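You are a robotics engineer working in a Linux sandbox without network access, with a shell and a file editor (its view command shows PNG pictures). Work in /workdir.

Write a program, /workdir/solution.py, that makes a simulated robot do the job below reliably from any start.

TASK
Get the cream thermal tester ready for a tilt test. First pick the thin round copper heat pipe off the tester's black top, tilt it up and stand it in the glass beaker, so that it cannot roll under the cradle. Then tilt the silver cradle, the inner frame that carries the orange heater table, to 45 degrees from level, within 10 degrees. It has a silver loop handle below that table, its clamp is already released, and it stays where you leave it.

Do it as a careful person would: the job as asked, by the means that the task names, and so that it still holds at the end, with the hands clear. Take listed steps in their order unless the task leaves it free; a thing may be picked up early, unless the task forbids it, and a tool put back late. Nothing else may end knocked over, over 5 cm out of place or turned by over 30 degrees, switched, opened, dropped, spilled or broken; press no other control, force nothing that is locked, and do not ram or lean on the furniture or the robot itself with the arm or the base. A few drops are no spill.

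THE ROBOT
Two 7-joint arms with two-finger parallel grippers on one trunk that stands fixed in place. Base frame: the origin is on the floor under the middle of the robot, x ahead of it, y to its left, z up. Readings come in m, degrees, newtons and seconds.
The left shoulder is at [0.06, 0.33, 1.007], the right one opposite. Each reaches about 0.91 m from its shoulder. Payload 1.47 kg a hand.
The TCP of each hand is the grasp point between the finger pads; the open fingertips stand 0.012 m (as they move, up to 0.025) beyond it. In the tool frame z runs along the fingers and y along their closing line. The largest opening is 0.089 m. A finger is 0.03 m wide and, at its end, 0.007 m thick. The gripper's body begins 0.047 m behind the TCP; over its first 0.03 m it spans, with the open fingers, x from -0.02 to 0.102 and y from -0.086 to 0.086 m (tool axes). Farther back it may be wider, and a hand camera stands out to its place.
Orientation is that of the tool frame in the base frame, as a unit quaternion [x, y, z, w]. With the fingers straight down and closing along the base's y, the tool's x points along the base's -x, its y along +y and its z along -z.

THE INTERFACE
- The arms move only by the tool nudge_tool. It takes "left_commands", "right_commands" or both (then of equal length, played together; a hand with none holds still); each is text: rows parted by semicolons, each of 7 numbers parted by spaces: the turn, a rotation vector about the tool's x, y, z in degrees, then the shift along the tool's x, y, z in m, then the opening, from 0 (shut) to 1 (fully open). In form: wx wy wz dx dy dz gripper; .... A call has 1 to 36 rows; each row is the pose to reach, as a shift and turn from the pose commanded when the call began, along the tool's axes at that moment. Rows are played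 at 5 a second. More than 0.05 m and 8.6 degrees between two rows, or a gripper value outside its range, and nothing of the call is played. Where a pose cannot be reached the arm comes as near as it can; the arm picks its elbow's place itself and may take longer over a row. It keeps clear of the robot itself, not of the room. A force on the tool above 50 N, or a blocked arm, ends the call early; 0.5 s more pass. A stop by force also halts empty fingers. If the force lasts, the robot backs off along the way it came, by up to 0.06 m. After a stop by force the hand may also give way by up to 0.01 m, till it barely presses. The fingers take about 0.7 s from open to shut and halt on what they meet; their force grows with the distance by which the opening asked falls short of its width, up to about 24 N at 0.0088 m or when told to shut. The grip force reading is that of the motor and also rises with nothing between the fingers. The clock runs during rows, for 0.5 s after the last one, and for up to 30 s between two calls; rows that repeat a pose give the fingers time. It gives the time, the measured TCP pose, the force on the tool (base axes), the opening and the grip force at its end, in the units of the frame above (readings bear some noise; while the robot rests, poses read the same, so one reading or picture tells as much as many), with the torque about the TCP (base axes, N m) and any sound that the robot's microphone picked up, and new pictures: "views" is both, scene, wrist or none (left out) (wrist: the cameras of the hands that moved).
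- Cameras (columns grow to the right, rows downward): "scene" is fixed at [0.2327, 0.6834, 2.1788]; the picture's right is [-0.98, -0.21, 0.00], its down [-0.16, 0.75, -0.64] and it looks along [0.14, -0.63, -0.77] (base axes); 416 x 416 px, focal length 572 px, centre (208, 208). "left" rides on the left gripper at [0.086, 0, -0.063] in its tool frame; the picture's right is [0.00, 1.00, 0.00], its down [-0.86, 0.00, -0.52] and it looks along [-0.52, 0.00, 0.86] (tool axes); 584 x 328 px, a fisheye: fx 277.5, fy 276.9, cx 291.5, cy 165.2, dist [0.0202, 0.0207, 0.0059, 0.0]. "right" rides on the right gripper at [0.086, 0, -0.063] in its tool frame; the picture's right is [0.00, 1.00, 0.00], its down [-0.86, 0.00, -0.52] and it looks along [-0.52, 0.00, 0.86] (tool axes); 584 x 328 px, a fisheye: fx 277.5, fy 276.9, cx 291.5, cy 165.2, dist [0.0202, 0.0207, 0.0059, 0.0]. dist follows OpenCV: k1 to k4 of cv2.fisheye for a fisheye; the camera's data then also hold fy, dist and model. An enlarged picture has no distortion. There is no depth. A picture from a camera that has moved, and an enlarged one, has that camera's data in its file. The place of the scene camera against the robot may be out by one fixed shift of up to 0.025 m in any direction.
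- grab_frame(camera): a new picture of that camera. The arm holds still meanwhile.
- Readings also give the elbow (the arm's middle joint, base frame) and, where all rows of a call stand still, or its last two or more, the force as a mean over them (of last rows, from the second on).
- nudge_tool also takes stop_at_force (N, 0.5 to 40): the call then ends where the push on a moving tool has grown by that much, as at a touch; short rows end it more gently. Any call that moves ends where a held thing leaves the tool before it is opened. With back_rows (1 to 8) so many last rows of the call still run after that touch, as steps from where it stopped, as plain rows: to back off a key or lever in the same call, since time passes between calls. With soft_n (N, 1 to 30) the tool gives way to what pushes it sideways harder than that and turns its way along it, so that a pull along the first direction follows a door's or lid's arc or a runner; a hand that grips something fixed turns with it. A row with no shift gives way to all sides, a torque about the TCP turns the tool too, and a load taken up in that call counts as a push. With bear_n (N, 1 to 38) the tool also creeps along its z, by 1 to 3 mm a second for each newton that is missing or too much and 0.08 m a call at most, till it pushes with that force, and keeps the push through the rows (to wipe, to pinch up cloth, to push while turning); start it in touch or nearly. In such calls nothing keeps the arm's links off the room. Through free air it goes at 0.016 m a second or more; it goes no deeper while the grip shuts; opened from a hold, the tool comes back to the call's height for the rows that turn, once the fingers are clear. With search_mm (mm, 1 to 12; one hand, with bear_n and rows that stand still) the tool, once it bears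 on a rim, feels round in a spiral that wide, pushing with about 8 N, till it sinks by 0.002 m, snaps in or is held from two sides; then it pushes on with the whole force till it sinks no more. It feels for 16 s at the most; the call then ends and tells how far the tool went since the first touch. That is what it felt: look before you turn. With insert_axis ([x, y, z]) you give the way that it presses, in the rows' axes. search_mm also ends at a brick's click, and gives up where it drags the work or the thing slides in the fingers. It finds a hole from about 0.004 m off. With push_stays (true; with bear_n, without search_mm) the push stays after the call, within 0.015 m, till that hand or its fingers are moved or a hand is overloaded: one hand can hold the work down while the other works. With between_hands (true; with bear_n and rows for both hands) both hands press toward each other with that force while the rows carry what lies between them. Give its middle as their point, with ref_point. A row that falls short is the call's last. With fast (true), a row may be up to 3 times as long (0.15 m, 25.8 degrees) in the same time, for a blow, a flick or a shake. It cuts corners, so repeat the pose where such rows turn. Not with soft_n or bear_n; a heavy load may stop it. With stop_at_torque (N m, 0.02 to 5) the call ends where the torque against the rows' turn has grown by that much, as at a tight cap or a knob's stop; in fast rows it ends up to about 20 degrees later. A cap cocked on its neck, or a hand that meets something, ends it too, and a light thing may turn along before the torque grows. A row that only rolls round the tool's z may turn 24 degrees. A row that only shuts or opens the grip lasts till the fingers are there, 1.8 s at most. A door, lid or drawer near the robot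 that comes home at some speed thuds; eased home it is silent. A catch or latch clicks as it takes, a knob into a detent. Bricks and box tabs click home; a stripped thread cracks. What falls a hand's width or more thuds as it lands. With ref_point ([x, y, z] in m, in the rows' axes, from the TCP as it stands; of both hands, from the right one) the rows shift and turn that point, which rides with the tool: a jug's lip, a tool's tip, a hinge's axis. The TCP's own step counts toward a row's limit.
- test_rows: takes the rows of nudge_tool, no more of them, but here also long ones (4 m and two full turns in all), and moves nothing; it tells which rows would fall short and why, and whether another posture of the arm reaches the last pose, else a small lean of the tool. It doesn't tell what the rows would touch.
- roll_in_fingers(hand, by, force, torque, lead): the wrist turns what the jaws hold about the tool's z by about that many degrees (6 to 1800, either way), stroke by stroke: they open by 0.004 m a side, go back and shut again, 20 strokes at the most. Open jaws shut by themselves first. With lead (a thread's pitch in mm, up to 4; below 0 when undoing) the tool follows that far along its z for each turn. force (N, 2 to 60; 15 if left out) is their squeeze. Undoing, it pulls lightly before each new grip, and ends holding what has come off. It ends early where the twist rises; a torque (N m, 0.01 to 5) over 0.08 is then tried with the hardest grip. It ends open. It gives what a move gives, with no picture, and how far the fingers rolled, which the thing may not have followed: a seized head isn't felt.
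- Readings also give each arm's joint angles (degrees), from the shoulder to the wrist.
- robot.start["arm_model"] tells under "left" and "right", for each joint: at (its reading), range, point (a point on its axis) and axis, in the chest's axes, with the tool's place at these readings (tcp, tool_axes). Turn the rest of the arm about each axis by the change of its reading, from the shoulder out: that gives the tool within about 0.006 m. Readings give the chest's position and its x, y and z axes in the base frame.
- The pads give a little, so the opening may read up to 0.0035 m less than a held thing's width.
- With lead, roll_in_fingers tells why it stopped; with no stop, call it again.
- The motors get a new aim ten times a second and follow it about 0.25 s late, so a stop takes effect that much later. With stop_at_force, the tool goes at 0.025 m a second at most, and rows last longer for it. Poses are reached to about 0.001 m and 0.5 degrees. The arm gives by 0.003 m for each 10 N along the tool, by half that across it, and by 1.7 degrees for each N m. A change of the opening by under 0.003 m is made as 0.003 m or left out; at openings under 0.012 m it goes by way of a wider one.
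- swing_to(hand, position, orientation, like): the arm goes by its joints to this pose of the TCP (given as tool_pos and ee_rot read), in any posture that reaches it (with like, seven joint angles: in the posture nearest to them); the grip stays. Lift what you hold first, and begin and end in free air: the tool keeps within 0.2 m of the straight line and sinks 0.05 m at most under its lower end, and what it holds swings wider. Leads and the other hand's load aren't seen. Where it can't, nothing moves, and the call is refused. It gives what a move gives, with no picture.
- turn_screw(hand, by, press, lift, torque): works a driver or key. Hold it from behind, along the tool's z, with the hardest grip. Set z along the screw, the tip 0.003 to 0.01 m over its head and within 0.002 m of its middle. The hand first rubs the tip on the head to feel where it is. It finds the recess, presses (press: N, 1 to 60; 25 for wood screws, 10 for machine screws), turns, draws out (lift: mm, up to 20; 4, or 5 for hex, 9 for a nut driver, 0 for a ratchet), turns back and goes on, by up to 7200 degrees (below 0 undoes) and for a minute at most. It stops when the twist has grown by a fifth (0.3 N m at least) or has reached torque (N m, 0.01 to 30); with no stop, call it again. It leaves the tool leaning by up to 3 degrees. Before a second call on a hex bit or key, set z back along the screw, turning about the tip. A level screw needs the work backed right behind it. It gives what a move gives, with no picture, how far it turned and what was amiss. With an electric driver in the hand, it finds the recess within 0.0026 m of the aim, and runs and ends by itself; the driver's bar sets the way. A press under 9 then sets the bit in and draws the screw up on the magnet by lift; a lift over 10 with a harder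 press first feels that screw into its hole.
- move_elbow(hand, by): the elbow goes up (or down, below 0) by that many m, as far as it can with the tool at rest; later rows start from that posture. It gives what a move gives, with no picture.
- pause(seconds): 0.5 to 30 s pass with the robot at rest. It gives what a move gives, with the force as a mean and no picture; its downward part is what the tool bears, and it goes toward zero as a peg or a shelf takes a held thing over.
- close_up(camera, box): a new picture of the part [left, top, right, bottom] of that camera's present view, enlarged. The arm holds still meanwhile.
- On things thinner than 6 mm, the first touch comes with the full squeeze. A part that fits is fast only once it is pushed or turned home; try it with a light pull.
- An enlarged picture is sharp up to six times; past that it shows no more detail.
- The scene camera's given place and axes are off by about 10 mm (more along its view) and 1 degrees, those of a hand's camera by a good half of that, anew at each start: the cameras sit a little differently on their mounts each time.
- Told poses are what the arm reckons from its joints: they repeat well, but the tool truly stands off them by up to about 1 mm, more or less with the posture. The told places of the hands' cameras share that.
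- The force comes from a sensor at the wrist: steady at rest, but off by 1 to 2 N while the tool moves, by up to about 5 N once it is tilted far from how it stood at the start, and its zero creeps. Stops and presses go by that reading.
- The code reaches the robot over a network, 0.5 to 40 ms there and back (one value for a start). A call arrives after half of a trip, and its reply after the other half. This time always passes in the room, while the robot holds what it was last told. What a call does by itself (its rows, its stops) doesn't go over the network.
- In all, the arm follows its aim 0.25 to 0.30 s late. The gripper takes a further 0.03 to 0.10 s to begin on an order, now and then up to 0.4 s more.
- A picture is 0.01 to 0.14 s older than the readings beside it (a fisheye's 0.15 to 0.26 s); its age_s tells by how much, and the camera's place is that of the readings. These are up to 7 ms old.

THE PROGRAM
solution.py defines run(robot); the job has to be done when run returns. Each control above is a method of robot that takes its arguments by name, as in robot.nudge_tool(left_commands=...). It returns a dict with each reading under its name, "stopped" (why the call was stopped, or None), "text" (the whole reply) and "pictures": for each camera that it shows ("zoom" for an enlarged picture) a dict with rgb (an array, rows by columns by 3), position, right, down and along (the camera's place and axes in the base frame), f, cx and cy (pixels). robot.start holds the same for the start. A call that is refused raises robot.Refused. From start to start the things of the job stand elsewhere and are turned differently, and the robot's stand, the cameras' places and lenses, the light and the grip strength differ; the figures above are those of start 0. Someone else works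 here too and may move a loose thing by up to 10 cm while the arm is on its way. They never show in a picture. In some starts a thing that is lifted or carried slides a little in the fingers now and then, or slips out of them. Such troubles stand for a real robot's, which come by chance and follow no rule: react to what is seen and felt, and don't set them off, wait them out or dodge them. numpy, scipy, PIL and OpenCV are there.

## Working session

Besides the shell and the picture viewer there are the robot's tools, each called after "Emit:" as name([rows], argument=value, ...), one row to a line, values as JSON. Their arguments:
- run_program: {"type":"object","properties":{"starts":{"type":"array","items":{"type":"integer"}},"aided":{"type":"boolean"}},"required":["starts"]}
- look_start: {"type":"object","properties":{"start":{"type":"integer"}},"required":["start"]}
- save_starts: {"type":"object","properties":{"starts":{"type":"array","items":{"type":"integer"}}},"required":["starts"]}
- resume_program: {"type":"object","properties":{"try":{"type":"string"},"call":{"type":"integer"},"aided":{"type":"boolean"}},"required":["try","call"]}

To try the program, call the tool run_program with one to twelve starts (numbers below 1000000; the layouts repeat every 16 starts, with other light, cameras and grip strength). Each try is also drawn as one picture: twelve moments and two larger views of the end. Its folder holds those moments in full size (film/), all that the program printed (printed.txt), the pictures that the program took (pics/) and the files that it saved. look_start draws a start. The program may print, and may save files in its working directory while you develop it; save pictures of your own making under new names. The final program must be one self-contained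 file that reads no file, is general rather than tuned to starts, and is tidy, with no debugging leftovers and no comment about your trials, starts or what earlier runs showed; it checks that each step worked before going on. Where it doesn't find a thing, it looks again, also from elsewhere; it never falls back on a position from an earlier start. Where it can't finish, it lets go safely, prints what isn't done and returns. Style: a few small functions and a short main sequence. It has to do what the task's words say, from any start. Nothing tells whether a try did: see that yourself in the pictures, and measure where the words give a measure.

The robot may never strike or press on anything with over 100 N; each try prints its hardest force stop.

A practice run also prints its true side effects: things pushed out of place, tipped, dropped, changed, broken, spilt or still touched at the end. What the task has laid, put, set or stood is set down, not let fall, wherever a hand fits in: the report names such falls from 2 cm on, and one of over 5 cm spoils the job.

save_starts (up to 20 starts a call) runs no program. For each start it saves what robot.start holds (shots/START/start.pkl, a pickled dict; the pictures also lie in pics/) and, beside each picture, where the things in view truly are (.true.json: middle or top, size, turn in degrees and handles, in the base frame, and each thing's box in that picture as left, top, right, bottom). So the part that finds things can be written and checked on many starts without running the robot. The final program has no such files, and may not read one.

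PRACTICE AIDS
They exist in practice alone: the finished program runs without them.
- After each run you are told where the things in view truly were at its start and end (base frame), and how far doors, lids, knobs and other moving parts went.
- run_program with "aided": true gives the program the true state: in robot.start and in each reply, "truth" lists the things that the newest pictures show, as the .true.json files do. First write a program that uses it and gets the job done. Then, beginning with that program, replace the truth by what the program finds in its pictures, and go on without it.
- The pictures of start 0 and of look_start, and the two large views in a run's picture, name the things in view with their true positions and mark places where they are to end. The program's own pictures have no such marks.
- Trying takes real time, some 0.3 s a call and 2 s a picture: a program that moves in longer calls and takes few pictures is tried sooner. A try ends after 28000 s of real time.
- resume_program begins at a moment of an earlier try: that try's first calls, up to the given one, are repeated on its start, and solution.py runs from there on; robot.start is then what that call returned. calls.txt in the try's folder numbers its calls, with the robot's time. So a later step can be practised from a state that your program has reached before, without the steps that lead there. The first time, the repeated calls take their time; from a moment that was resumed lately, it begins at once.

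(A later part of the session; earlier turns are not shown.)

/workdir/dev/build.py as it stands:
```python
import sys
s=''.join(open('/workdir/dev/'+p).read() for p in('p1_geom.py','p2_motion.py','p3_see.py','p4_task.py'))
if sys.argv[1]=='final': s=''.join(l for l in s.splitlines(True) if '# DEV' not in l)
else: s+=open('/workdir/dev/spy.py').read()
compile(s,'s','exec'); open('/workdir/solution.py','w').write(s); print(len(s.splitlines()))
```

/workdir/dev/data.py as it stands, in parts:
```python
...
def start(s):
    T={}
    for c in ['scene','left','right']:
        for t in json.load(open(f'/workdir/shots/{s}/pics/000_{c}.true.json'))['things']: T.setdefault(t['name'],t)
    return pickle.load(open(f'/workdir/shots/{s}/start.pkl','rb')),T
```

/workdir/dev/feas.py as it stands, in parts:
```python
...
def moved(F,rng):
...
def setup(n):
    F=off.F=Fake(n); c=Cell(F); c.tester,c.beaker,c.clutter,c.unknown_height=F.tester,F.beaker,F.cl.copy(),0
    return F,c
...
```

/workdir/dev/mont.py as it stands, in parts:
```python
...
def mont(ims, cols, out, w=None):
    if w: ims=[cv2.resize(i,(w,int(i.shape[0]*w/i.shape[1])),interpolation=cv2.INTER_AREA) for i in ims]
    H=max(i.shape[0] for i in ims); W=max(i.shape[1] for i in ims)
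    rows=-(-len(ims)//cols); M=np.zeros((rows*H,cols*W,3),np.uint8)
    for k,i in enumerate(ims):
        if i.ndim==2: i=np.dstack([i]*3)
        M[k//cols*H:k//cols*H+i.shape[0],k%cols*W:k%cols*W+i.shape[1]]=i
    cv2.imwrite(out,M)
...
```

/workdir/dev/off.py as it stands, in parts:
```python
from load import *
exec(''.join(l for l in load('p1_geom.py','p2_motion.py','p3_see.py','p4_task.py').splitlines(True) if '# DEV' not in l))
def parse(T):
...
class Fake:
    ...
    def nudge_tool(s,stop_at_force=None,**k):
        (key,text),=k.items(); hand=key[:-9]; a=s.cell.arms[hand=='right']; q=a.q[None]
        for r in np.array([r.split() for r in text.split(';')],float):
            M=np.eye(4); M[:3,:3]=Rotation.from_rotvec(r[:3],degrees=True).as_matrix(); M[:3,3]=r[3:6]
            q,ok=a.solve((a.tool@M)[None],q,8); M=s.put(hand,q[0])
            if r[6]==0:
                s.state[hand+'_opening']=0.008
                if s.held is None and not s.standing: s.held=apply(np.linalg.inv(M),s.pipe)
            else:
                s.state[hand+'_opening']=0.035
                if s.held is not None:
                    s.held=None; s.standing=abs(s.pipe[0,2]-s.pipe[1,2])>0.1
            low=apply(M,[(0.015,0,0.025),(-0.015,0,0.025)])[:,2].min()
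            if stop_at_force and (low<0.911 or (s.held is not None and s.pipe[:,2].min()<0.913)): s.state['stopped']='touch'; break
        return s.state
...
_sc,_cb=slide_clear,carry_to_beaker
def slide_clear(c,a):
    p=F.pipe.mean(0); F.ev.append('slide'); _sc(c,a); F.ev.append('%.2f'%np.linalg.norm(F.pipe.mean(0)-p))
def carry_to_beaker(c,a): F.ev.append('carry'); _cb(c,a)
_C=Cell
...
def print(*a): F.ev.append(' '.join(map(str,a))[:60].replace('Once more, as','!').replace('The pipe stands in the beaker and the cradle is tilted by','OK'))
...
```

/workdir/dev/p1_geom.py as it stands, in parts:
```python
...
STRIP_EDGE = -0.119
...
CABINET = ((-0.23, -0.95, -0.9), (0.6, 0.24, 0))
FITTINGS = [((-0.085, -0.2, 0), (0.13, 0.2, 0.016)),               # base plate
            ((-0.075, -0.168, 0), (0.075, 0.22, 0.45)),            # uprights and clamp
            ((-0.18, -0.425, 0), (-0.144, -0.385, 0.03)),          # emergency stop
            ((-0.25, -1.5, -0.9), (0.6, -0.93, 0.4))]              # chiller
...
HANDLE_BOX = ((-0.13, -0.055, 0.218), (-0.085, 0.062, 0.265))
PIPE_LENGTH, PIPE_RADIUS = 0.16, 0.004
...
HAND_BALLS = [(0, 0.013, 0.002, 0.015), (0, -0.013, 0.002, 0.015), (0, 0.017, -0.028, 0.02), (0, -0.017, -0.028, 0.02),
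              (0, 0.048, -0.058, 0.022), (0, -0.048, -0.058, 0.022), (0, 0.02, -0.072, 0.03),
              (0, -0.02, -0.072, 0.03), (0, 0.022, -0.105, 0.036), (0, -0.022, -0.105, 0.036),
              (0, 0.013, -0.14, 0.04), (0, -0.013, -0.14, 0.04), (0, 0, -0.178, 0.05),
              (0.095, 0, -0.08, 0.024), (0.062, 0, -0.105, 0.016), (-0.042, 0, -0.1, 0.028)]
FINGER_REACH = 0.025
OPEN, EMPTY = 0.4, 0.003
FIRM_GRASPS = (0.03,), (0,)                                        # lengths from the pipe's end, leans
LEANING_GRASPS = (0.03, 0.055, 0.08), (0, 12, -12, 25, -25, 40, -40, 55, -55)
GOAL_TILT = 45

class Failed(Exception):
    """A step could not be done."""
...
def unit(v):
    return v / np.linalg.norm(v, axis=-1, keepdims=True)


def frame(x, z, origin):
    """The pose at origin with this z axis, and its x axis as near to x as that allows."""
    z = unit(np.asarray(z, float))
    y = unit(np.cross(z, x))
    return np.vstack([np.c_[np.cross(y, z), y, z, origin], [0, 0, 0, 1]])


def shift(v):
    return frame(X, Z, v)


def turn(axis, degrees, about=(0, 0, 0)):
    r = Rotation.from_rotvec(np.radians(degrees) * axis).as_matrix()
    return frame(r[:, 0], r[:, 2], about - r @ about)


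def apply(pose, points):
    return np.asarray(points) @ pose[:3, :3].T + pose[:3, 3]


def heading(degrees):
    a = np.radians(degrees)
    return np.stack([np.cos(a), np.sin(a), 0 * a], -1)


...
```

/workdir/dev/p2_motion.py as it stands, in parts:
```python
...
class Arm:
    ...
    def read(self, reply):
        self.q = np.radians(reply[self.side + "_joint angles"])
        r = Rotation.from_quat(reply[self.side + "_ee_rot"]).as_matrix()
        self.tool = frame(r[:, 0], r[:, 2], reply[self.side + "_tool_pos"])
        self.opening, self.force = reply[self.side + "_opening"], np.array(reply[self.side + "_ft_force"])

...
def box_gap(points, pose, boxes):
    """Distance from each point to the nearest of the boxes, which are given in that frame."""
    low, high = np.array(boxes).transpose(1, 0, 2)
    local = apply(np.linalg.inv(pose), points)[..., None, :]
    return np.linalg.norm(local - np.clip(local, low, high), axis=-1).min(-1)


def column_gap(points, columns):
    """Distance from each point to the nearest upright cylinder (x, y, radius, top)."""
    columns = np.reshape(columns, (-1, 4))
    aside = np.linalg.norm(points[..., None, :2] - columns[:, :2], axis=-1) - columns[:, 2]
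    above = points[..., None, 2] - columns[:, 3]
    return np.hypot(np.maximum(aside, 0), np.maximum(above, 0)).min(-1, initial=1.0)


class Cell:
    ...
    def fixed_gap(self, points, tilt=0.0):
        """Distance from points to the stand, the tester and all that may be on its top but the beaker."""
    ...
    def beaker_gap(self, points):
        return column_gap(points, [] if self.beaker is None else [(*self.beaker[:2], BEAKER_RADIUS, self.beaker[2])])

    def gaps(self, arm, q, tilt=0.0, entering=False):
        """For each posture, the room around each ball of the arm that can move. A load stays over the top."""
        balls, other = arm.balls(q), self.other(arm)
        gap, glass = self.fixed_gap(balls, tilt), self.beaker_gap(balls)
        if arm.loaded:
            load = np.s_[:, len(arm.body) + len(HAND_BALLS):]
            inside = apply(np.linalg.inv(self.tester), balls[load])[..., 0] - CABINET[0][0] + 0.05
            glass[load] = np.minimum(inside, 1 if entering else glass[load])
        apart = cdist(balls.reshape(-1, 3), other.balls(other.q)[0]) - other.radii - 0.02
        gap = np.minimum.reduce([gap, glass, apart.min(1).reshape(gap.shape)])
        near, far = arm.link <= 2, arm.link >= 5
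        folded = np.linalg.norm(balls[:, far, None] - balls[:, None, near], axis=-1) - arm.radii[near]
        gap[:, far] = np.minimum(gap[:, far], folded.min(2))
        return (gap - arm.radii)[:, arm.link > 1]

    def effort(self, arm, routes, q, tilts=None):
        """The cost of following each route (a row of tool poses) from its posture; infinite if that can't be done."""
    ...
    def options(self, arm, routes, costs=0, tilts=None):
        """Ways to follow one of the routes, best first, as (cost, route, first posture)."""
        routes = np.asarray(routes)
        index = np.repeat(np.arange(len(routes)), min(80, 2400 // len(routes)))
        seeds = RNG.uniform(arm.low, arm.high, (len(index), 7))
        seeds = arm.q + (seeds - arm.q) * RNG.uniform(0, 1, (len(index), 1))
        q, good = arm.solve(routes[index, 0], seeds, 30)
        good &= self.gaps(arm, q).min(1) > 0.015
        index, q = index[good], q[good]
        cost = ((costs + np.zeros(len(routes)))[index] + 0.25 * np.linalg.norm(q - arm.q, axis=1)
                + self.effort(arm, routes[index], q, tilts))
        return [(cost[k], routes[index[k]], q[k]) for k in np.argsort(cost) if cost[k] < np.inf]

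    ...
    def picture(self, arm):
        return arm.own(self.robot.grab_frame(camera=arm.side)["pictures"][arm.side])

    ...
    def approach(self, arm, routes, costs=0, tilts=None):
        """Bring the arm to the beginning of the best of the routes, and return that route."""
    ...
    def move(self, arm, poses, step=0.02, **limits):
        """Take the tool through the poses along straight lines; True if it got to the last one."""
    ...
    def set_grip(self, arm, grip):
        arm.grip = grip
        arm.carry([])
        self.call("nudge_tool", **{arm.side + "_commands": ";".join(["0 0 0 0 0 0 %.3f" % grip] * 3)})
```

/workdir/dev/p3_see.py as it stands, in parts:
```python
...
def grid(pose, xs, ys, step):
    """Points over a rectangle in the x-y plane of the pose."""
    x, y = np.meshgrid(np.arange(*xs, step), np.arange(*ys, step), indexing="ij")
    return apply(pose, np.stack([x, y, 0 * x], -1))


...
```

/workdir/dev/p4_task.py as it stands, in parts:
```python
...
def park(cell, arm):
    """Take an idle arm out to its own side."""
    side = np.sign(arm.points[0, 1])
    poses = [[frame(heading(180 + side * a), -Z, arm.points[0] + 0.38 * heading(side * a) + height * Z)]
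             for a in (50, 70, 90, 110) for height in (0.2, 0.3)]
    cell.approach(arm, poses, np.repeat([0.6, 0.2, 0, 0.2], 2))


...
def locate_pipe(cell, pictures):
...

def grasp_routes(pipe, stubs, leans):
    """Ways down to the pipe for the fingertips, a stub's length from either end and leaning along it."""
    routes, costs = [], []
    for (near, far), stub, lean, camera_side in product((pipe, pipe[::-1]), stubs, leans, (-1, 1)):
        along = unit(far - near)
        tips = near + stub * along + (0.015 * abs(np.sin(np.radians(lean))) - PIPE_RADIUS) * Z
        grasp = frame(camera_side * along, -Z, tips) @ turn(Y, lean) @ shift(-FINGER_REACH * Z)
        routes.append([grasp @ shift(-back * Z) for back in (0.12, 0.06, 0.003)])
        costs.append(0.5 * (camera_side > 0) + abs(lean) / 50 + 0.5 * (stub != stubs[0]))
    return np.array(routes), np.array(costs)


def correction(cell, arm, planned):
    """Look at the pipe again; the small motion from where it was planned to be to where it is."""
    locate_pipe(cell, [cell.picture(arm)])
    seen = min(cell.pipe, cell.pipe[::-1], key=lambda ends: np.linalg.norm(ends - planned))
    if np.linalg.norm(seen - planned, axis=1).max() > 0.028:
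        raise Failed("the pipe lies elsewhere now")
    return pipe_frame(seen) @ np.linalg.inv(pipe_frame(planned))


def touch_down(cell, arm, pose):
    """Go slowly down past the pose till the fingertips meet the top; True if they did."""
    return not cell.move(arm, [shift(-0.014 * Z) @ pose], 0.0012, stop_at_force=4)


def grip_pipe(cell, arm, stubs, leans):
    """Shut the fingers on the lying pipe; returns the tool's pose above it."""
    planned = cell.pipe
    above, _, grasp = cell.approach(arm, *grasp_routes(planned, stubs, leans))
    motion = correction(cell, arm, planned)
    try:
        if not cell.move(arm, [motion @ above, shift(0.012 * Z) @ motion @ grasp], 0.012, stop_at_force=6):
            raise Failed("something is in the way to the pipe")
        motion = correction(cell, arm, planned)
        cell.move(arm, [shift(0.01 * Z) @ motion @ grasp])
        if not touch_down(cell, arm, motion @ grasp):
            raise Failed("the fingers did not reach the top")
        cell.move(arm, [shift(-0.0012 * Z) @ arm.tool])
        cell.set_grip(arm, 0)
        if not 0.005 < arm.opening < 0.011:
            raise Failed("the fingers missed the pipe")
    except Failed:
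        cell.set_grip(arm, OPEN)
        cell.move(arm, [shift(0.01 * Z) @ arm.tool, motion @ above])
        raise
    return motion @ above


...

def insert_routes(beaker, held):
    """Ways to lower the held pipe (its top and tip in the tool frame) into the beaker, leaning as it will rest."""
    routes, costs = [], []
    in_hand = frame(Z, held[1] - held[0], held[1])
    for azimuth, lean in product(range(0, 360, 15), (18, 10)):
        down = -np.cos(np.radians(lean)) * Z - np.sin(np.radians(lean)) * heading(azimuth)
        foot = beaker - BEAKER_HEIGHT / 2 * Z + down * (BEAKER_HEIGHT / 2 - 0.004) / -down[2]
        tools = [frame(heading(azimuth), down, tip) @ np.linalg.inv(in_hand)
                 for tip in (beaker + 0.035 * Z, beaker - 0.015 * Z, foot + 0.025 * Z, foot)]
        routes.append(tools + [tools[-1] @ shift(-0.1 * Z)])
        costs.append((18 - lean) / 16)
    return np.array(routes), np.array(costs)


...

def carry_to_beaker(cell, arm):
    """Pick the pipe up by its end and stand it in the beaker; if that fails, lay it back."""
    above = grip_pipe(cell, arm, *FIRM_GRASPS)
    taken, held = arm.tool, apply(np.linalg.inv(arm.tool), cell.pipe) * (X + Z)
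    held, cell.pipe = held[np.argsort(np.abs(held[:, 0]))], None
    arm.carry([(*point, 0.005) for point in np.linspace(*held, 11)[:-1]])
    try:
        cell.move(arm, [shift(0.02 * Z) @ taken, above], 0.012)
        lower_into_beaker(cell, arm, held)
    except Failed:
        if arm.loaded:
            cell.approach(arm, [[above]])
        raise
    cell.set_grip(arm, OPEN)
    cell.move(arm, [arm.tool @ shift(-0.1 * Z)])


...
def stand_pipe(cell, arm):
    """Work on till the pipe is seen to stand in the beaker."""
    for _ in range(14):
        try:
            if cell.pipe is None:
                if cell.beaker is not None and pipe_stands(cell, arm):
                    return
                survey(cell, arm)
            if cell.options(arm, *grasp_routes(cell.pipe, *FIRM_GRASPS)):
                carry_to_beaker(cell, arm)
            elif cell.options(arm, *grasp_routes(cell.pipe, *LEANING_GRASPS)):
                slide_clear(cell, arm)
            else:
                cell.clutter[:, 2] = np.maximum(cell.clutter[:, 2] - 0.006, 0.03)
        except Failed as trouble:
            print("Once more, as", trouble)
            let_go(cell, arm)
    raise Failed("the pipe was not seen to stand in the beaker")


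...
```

```bash
cd /workdir/dev; python3 - <<'E'
s=open('p4_task.py').read()
a=s.index('def grasp_routes'); b=s.index('def correction')
s=s[:a]+'''def grasp_routes(cell, stubs, leans, yaws):
    """Ways down to the pipe that have room for the hand: a stub's length from an end, leaning along it, turned a little."""
    routes, costs, hand = [], [], np.array(HAND_BALLS)
    for (near, far), stub, lean, yaw, camera_side in product((cell.pipe, cell.pipe[::-1]), stubs, leans, yaws, (-1, 1)):
        along = unit(far - near)
        tips = near + stub * along + (0.015 * abs(np.sin(np.radians(lean))) - PIPE_RADIUS) * Z
        grasp = turn(Z, yaw, tips) @ frame(camera_side * along, -Z, tips) @ turn(Y, lean) @ shift(-FINGER_REACH * Z)
        route = [grasp @ shift(-back * Z) for back in (0.12, 0.06, 0.003)]
        balls = np.array([apply(pose, hand[:, :3]) for pose in route])
        if abs(yaw) <= abs(lean) and (np.minimum(cell.fixed_gap(balls), cell.beaker_gap(balls)) - hand[:, 3]).min() > 0.005:
            swung = cell.crowding(apply(turn(Z, yaw, tips), np.linspace(near, far, 12)))[1:].sum()
            routes.append(route)
            costs.append(0.5 * (camera_side > 0) + abs(lean) / 50 + abs(yaw) / 10 + (stub < 0.03) + 100 * swung)
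    return np.reshape(routes, (-1, 3, 4, 4)), np.array(costs)


'''+s[b:]
a=s.index('def grip_pipe'); b=s.index('def insert_routes')
s=s[:a]+'''def grip_pipe(cell, arm, grasps):
    """Shut the fingers on the lying pipe, looking at it twice on the way down; returns the tool's pose above it."""
    planned = cell.pipe
    above, _, grasp = cell.approach(arm, *grasps)
    motion = correction(cell, arm, planned)
    try:
        if not cell.move(arm, [motion @ above, shift(0.012 * Z) @ motion @ grasp], 0.012, stop_at_force=6):
            raise Failed("something is in the way to the pipe")
        grasp = correction(cell, arm, planned) @ grasp
        cell.move(arm, [shift(0.01 * Z) @ grasp])
        if not touch_down(cell, arm, grasp):
            raise Failed("the fingers did not reach the top")
        cell.move(arm, [shift(-0.0012 * Z) @ arm.tool])
        cell.set_grip(arm, 0)
        print("grip", arm.opening, arm.tool[2, 3] - grasp[2, 3], arm.force, np.degrees(np.arcsin(arm.tool[2, 0])))  # DEV
        if not 0.005 < arm.opening < 0.016:
            raise Failed("the fingers missed the pipe")
    except Failed:
        cell.set_grip(arm, OPEN)
        cell.move(arm, [shift(0.01 * Z) @ arm.tool, motion @ above])
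        locate_pipe(cell, [cell.picture(arm)])
        raise
    tips = apply(arm.tool, FINGER_REACH * Z) * (X + Y) + cell.pipe[0] * Z
    lay, across = unit(cell.pipe[1] - cell.pipe[0]), arm.tool[:3, 1] * (X + Y)
    cell.pipe = tips + np.outer((cell.pipe - tips) @ lay, unit(lay - lay @ across * across))
    return motion @ above


def slide_routes(cell, start):
    """Ways for the tool to draw the gripped pipe over the top to where an upright hand fits over one of its ends."""
    routes, costs, points = [], [], np.linspace(*cell.pipe, 12)
    for far, way, spin in product((0.04, 0.08, 0.12, 0.17, 0.23), range(0, 360, 20), range(-60, 61, 20)):
        motions = [shift(f * far * heading(way)) @ turn(Z, f * spin, start[:3, 3]) for f in np.linspace(0, 1, 6)]
        swept = np.array([apply(motion, points) for motion in motions])
        crowding, ends = cell.crowding(swept), swept[-1, [2, -3]]
        on_strip = STRIP_EDGE - apply(np.linalg.inv(cell.tester), swept[-1])[:, 0].min()
        if (crowding < crowding[:, :1] + 0.003).all() and on_strip < 0.055:
            room = np.minimum(cell.fixed_gap(ends + 0.2 * Z), column_gap(ends, cell.clutter) + 0.03).max()
            routes.append([motion @ start for motion in motions[1:]] + [motions[-1] @ start @ shift(-0.08 * Z)])
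            costs.append(50 * max(0.15 - room, 0) + 50 * max(0.08 - cell.beaker_gap(ends).min(), 0)
                         + 50 * crowding[:, -1].sum() + 20 * max(on_strip + 0.01, 0) + 4 * far + abs(spin) / 100)
    return np.reshape(routes, (-1, 6, 4, 4)), np.array(costs)


def slide_clear(cell, arm, grasps):
    """Take a pipe that lies too near to something with a leaning hand, and draw it out into the open."""
    grip_pipe(cell, arm, grasps)
    lifted = shift(0.006 * Z) @ arm.tool
    routes, costs = slide_routes(cell, lifted)
    costs += cell.effort(arm, routes, np.tile(arm.q, (len(routes), 1)))
    print("slide", len(routes), costs.min(initial=np.inf))  # DEV
    if np.isfinite(costs).any():
        cell.move(arm, [lifted, *routes[costs.argmin(), :-1]], 0.012)
        touch_down(cell, arm, arm.tool)
    cell.set_grip(arm, OPEN)
    cell.move(arm, [shift(0.003 * Z) @ arm.tool, arm.tool @ shift(-0.12 * Z)])
    locate_pipe(cell, [cell.picture(arm)])


'''+s[b:]
s=s.replace('''def carry_to_beaker(cell, arm):''','''def carry_to_beaker(cell, arm, grasps):''')
s=s.replace('''    above = grip_pipe(cell, arm, *FIRM_GRASPS)
    taken, held = arm.tool, apply(np.linalg.inv(arm.tool), cell.pipe) * (X + Z)
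''','''    above = grip_pipe(cell, arm, grasps)
    held = apply(np.linalg.inv(arm.tool), cell.pipe)
''').replace("[shift(0.02 * Z) @ taken, above]","[shift(0.02 * Z) @ arm.tool, above]")
a=s.index('            if cell.options(arm, *grasp_routes(cell.pipe, *FIRM'); b=s.index('        except Failed as trouble:\n            print("Once')
s=s[:a]+'''            if cell.options(arm, *(grasps := grasp_routes(cell, *UPRIGHT_GRASP))):
                carry_to_beaker(cell, arm, grasps)
            elif cell.options(arm, *(grasps := grasp_routes(cell, *LEANING_GRASPS))):
                slide_clear(cell, arm, grasps)
            else:
                cell.clutter[:, 2] = np.maximum(cell.clutter[:, 2] - 0.006, 0.03)
'''+s[b:]
open('p4_task.py','w').write(s)
s=open('p1_geom.py').read()
a=s.index('FIRM_GRASPS'); b=s.index('GOAL_TILT')
s=s[:a]+'''# Grasps of the pipe: lengths from its end, leans, turns. Only upright fingertips hold it firmly enough to carry it.
UPRIGHT_GRASP = (0.03,), (0,), (0,)
LEANING_GRASPS = (0.017, 0.03, 0.055, 0.08), (0, 10, -10, 20, -20, 30, -30, 45, -45, 60, -60), (0, 15, -15, 28, -28)
'''+s[b:]
open('p1_geom.py','w').write(s)
s=open('p2_motion.py').read()
s=s.replace('''    def gaps(self, arm, q,''','''    def crowding(self, points):
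        """How closely a row of points on the top comes to the fittings, to the tall things and to the beaker."""
        gaps = [box_gap(points, self.tester, FITTINGS), column_gap(points, self.clutter), self.beaker_gap(points)]
        return np.maximum(0.02 - np.array(gaps), 0).sum(-1)

    def gaps(self, arm, q,''')
s=s.replace('''        routes = np.asarray(routes)
        index = np.repeat(np.arange(len(routes)), min(80, 2400 // len(routes)))
''','''        if len(routes) == 0:
            return []
        routes = np.asarray(routes)
        index = np.repeat(np.arange(len(routes)), np.clip(2400 // len(routes), 8, 100))
''')
open('p2_motion.py','w').write(s)
s=open('off.py').read()
s=s.replace("def slide_clear(c,a):","def slide_clear(c,a,g):").replace("_sc(c,a)","_sc(c,a,g)").replace("def carry_to_beaker(c,a): F.ev.append('carry'); _cb(c,a)","def carry_to_beaker(c,a,g): F.ev.append('carry'); _cb(c,a,g)")
s=s.replace("""s.held=apply(np.linalg.inv(M),s.pipe)
""","""
                    tips=apply(M,0.025*Z)*(X+Y)+s.pipe[0]*Z; lay=unit(s.pipe[1]-s.pipe[0]); ac=M[:3,1]; s.pipe=tips+np.outer((s.pipe-tips)@lay,unit(lay-lay@ac*ac)); s.held=apply(np.linalg.inv(M),s.pipe)
""")
open('off.py','w').write(s)
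E
cat > feas3.py <<'E'
from feas import *
off.pipe_stands=lambda c,a: off.F.standing
for n in map(int,sys.argv[1:]):
    rng=np.random.default_rng(n); out=[]; t0=time.time()
    for k in range(20):
        F,c=setup(n); F.pipe=moved(F,rng); c.pipe=F.pipe.copy(); L,R=c.arms; park(c,L); loc=apply(np.linalg.inv(F.tester),F.pipe)[:,:2].ravel().round(2)
        if c.options(R,*grasp_routes(c,*UPRIGHT_GRASP)): continue
        try: stand_pipe(c,R); res=''
        except Failed: res='X'+str(loc)
        out.append('%d:'%k+str(F.ev.count('slide'))+('!%d'%sum(e[0]=='!' for e in F.ev) if any(e[0]=='!' for e in F.ev) else '')+res)
    P(n,*out,round(time.time()-t0),flush=True)
E
export OMP_NUM_THREADS=1 OPENBLAS_NUM_THREADS=1; (python3 feas3.py 0 1 2 4 5 6 7 > o1.txt 2>&1 &  python3 feas3.py 8 11 15 10 13 3 9 12 14 > o2.txt 2>&1; wait); cat o1.txt o2.txt | cut -c1-600
```

```text
Still running in the background as job /tmp/bash_jobs.1000/9f4b69218617 (pid 3807).
```

```bash
cd /workdir/dev; cat o1.txt o2.txt | cut -c1-700
```

```text
0 2:1 4:1 5:1 6:1 13:1 18:1 43
1 0:1 1:1 4:1 5:1 11:1 14:1 15:1 17:1 19:1 54
2 1:2 2:0X[ 0.23 -0.33  0.07 -0.35] 3:1 4:4 5:2 6:1 7:4 8:0X[ 0.2  -0.33  0.04 -0.35] 9:0X[ 0.15 -0.21 -0.01 -0.23] 10:14X[ 0.13 -0.32 -0.02 -0.34] 11:0X[ 0.26 -0.33  0.1  -0.35] 12:1 13:0X[ 0.21 -0.34  0.05 -0.35] 14:3 15:1 16:1 17:1 18:2 19:1 233
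4 0:1 1:1 3:1 4:1 5:1 6:1 7:1 8:1 10:1 12:1 13:1 14:1 15:1 16:1 18:1 19:1 92
5 1:1 5:1 10:1 25
6 4:1 10:1 20
7 1:1 6:1 7:1 8:1 9:1 10:1 11:1 12:1 13:1 14:1 19:1 69
8 0:3 1:2 5:1 6:1 9:1 10:1 11:1 12:1 15:1 16:1 17:1 18:1 19:1 90
11 0:0X[-0.1  -0.2  -0.09 -0.04] 1:2 2:14X[-0.12 -0.17 -0.11 -0.01] 3:14X[-0.17 -0.13 -0.16  0.03] 4:2 5:14X[-0.13 -0.12 -0.12  0.04] 6:1 7:0X[-0.1  -0.15 -0.09  0.01] 8:14X[-0.17 -0.14 -0.16  0.02] 9:14X[-0.11 -0.25 -0.11 -0.09] 10:14X[-0.11 -0.16 -0.11  0.  ] 11:14X[-0.13 -0.13 -0.12  0.03] 12:14X[-0.14 -0.12 -0.13  0.04] 13:14X[-0.14 -0.16 -0.13 -0.  ] 14:1 15:0X[-0.1  -0.21 -0.09 -0.05] 16:0X[-0.1  -0.21 -0.09 -0.05] 17:1 18:0X[-0.11 -0.2  -0.1  -0.04] 450
15 1:1 2:2 3:1 4:1 5:1 6:1 7:2 8:1 9:1 10:1 12:1 14:1 15:2 16:3 17:14X[-0.22 -0.   -0.14 -0.14] 18:2 19:1 156
10 0:1 1:1 2:1 5:1 7:1 12:1 15:1 17:1 18:1 56
13 7:1 11:1 12:1 23
3 9
9 8
12 9
14 9
```

```bash
cd /workdir/dev; cat > dbg3.py <<'E'
from feas import *
def draw(F,c,pipes,extra=[]):
    im=np.zeros((520,800,3),np.uint8); inv=np.linalg.inv(F.tester)
    px=lambda p:(int((0.25-p[1])*900),int((0.3-p[0])*900))
    for lo,hi in [CABINET]+FITTINGS+[HANDLE_BOX]: cv2.rectangle(im,px(lo),px(hi),(150,150,150))
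    cv2.line(im,px((STRIP_EDGE,1)),px((STRIP_EDGE,-1)),(80,80,80))
    for x,y,r,_ in [*F.cl,(*F.beaker[:2],0.0355,0)]: cv2.circle(im,px(apply(inv,(x,y,0))),int(r*900),(255,255,0))
    cv2.circle(im,px(apply(inv,c.arms[1].points[0])),5,(0,255,0),-1)
    for p in extra: cv2.circle(im,px(apply(inv,p)),3,(0,200,0),-1)
    for p in pipes: cv2.line(im,*[px(e) for e in apply(inv,p)],(0,128,255),2)
    return im
ims=[]
for n in map(int,sys.argv[1:]):
    F,c=setup(n); park(c,c.arms[0]); good=[]
    for p in grid(F.tester@shift(0.004*Z),(-0.21,0.2),(-0.6,0.2),0.025).reshape(-1,3):
        R=[[frame(heading(a),-Z,p+(0.021+b)*Z) for b in(0.12,0.06,0.003)] for a in range(0,360,60)]
        if c.fixed_gap(p+0.1*Z)>0.04 and c.options(c.arms[1],R): good.append(p)
    ims.append(draw(F,c,[F.pipe],good))
mont(ims,2,'../v/m.png')
E
timeout 570 python3 dbg3.py 11 2
```

```text
(no output)
```

View /workdir/v/m.png

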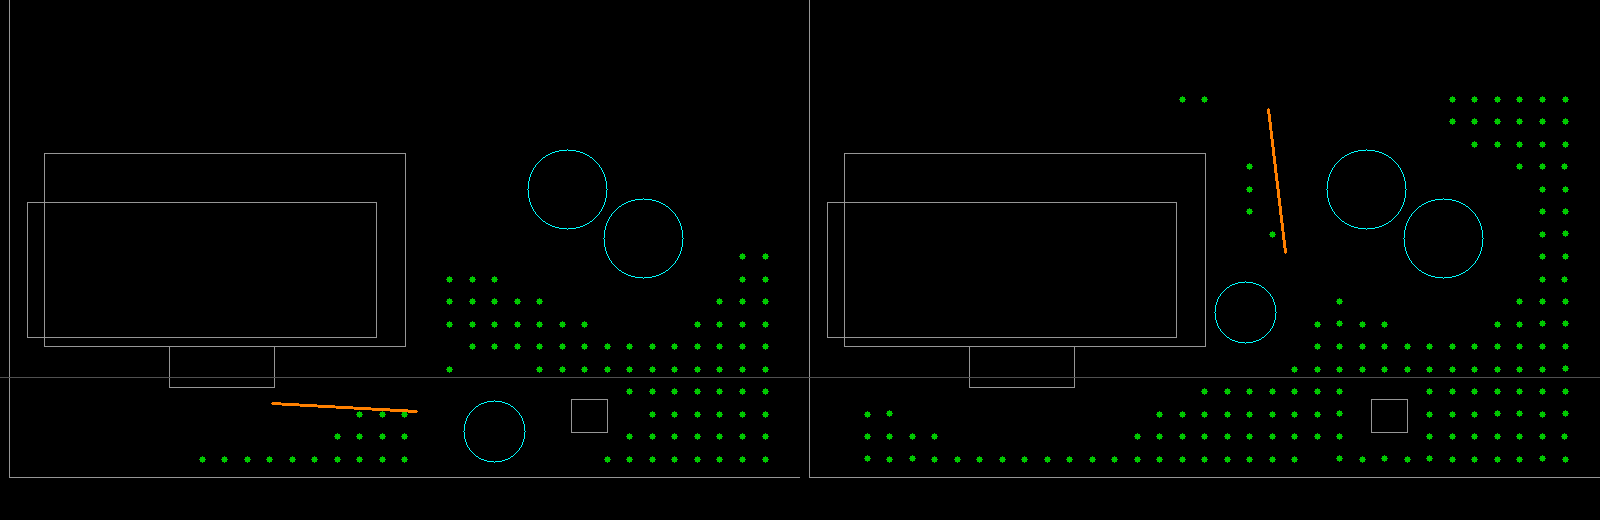

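```bash
cd /workdir/dev; python3 - <<'E'
s=open('p4_task.py').read()
a=s.index('def grasp_routes'); b=s.index('def correction')
s=s[:a]+'''def grasp_route(pipe, camera_side, stub=STUB, lean=0, yaw=0):
    """Tool poses down to the pipe, a stub's length from its first end, leaning along it and turned a little."""
    along = unit(pipe[1] - pipe[0])
    tips = pipe[0] + stub * along + (0.015 * abs(np.sin(np.radians(lean))) - PIPE_RADIUS) * Z
    grasp = turn(Z, yaw, tips) @ frame(camera_side * along, -Z, tips) @ turn(Y, lean)
    return np.array([grasp @ shift(-(FINGER_REACH + back) * Z) for back in (0.12, 0.06, 0.003)])


def grasp_routes(cell, stubs=(STUB,), leans=(0,), yaws=(0,)):
    """The ways down to the pipe that have room for the hand, and their costs."""
    routes, costs = [], []
    for pipe, camera_side, stub, lean, yaw in product((cell.pipe, cell.pipe[::-1]), (-1, 1), stubs, leans, yaws):
        route = grasp_route(pipe, camera_side, stub, lean, yaw)
        if abs(yaw) <= abs(lean) and cell.hand_gaps(route).min() > 0.005:
            swung = cell.crowding(apply(turn(Z, yaw, route[-1, :3, 3]), np.linspace(*pipe, 12)))[1:].sum()
            routes.append(route)
            costs.append(0.5 * (camera_side > 0) + abs(lean) / 50 + abs(yaw) / 10 + (stub < STUB) + 100 * swung)
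    return np.array(routes), np.array(costs)


'''+s[b:]
a=s.index('def slide_routes'); b=s.index('def slide_clear')
s=s[:a]+'''def slide_routes(cell, start):
    """Ways for the tool to draw the gripped pipe over the top to where an upright hand fits over one of its ends."""
    routes, costs, points = [], [], np.linspace(*cell.pipe, 12)
    upright = np.array([grasp_route(pipe, side) for pipe in (cell.pipe, cell.pipe[::-1]) for side in (-1, 1)])
    for far, way, spin in product((0.03, 0.06, 0.1, 0.15, 0.21), range(0, 360, 20), range(-60, 61, 15)):
        motions = [shift(f * far * heading(way)) @ turn(Z, f * spin, start[:3, 3]) for f in np.linspace(0, 1, 6)]
        swept = np.array([apply(motion, points) for motion in motions])
        crowding, on_strip = cell.crowding(swept), STRIP_EDGE - apply(np.linalg.inv(cell.tester), swept[-1])[:, 0]
        if (crowding < crowding[:, :1] + 0.003).all() and on_strip.mean() < 0.055 and on_strip.max() < 0.085:
            room = cell.hand_gaps(motions[-1] @ upright)[..., 4:].min((1, 2)).max()
            routes.append([motion @ start for motion in motions[1:]] + [motions[-1] @ start @ shift(-0.08 * Z)])
            costs.append(200 * max(0.045 - room, 0) + 50 * crowding[:, -1].sum() + 20 * max(on_strip.max() + 0.01, 0)
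                         + 4 * far + abs(spin) / 100)
    return np.reshape(routes, (-1, 6, 4, 4)), np.array(costs)


'''+s[b:]
s=s.replace("grasp_routes(cell, *UPRIGHT_GRASP)","grasp_routes(cell)")
open('p4_task.py','w').write(s)
s=open('p1_geom.py').read()
s=s.replace("UPRIGHT_GRASP = (0.03,), (0,), (0,)\n","STUB = 0.03\n").replace("(0.017, 0.03, 0.055, 0.08)","(0.017, STUB, 0.055, 0.08)")
open('p1_geom.py','w').write(s)
s=open('p2_motion.py').read()
s=s.replace('''    def crowding(''','''    def hand_gaps(self, poses):
        """For each tool pose, the room around each ball of the hand."""
        hand = np.array(HAND_BALLS)
        balls = hand[:, :3] @ poses[..., :3, :3].swapaxes(-1, -2) + poses[..., None, :3, 3]
        return np.minimum(self.fixed_gap(balls), self.beaker_gap(balls)) - hand[:, 3]

    def crowding(''')
open('p2_motion.py','w').write(s)
E
sed -i 's/grasp_routes(c,\*UPRIGHT_GRASP)/grasp_routes(c)/' feas3.py
export OMP_NUM_THREADS=1 OPENBLAS_NUM_THREADS=1; (timeout 570 python3 feas3.py 2 8 1 > o1.txt 2>&1 &  timeout 570 python3 feas3.py 11 15 > o2.txt 2>&1; wait); cat o1.txt o2.txt | cut -c1-600
```

```text
2 1:1 2:0X[ 0.23 -0.33  0.07 -0.35] 3:1 4:2 5:2 6:2 7:1 8:0X[ 0.2  -0.33  0.04 -0.35] 9:0X[ 0.15 -0.21 -0.01 -0.23] 10:2 11:0X[ 0.26 -0.33  0.1  -0.35] 12:1 13:0X[ 0.21 -0.34  0.05 -0.35] 14:1 15:2 16:2 17:5 18:1 19:1 201
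8 0:2 1:4 5:1 6:1 9:1 10:1 11:1 12:1 15:1 16:1 17:1 18:2 19:1 104
1 0:1 1:1 4:1 5:1 11:1 14:1 15:1 17:1 19:1 54
11 0:0X[-0.1  -0.2  -0.09 -0.04] 1:1 2:1 3:1 4:1 5:1 6:1 7:0X[-0.1  -0.15 -0.09  0.01] 8:1 9:2 10:1 11:1 12:1 13:1 14:1 15:0X[-0.1  -0.21 -0.09 -0.05] 16:0X[-0.1  -0.21 -0.09 -0.05] 17:1 18:0X[-0.11 -0.2  -0.1  -0.04] 121
15 1:1 2:1 3:1 4:1 5:1 6:1 7:2 8:1 9:1 10:1 12:1 14:1 15:1 16:1 17:1 18:1 19:1 125
```

```bash
cd /workdir/dev; python3 build.py dev
```

```text
913
```

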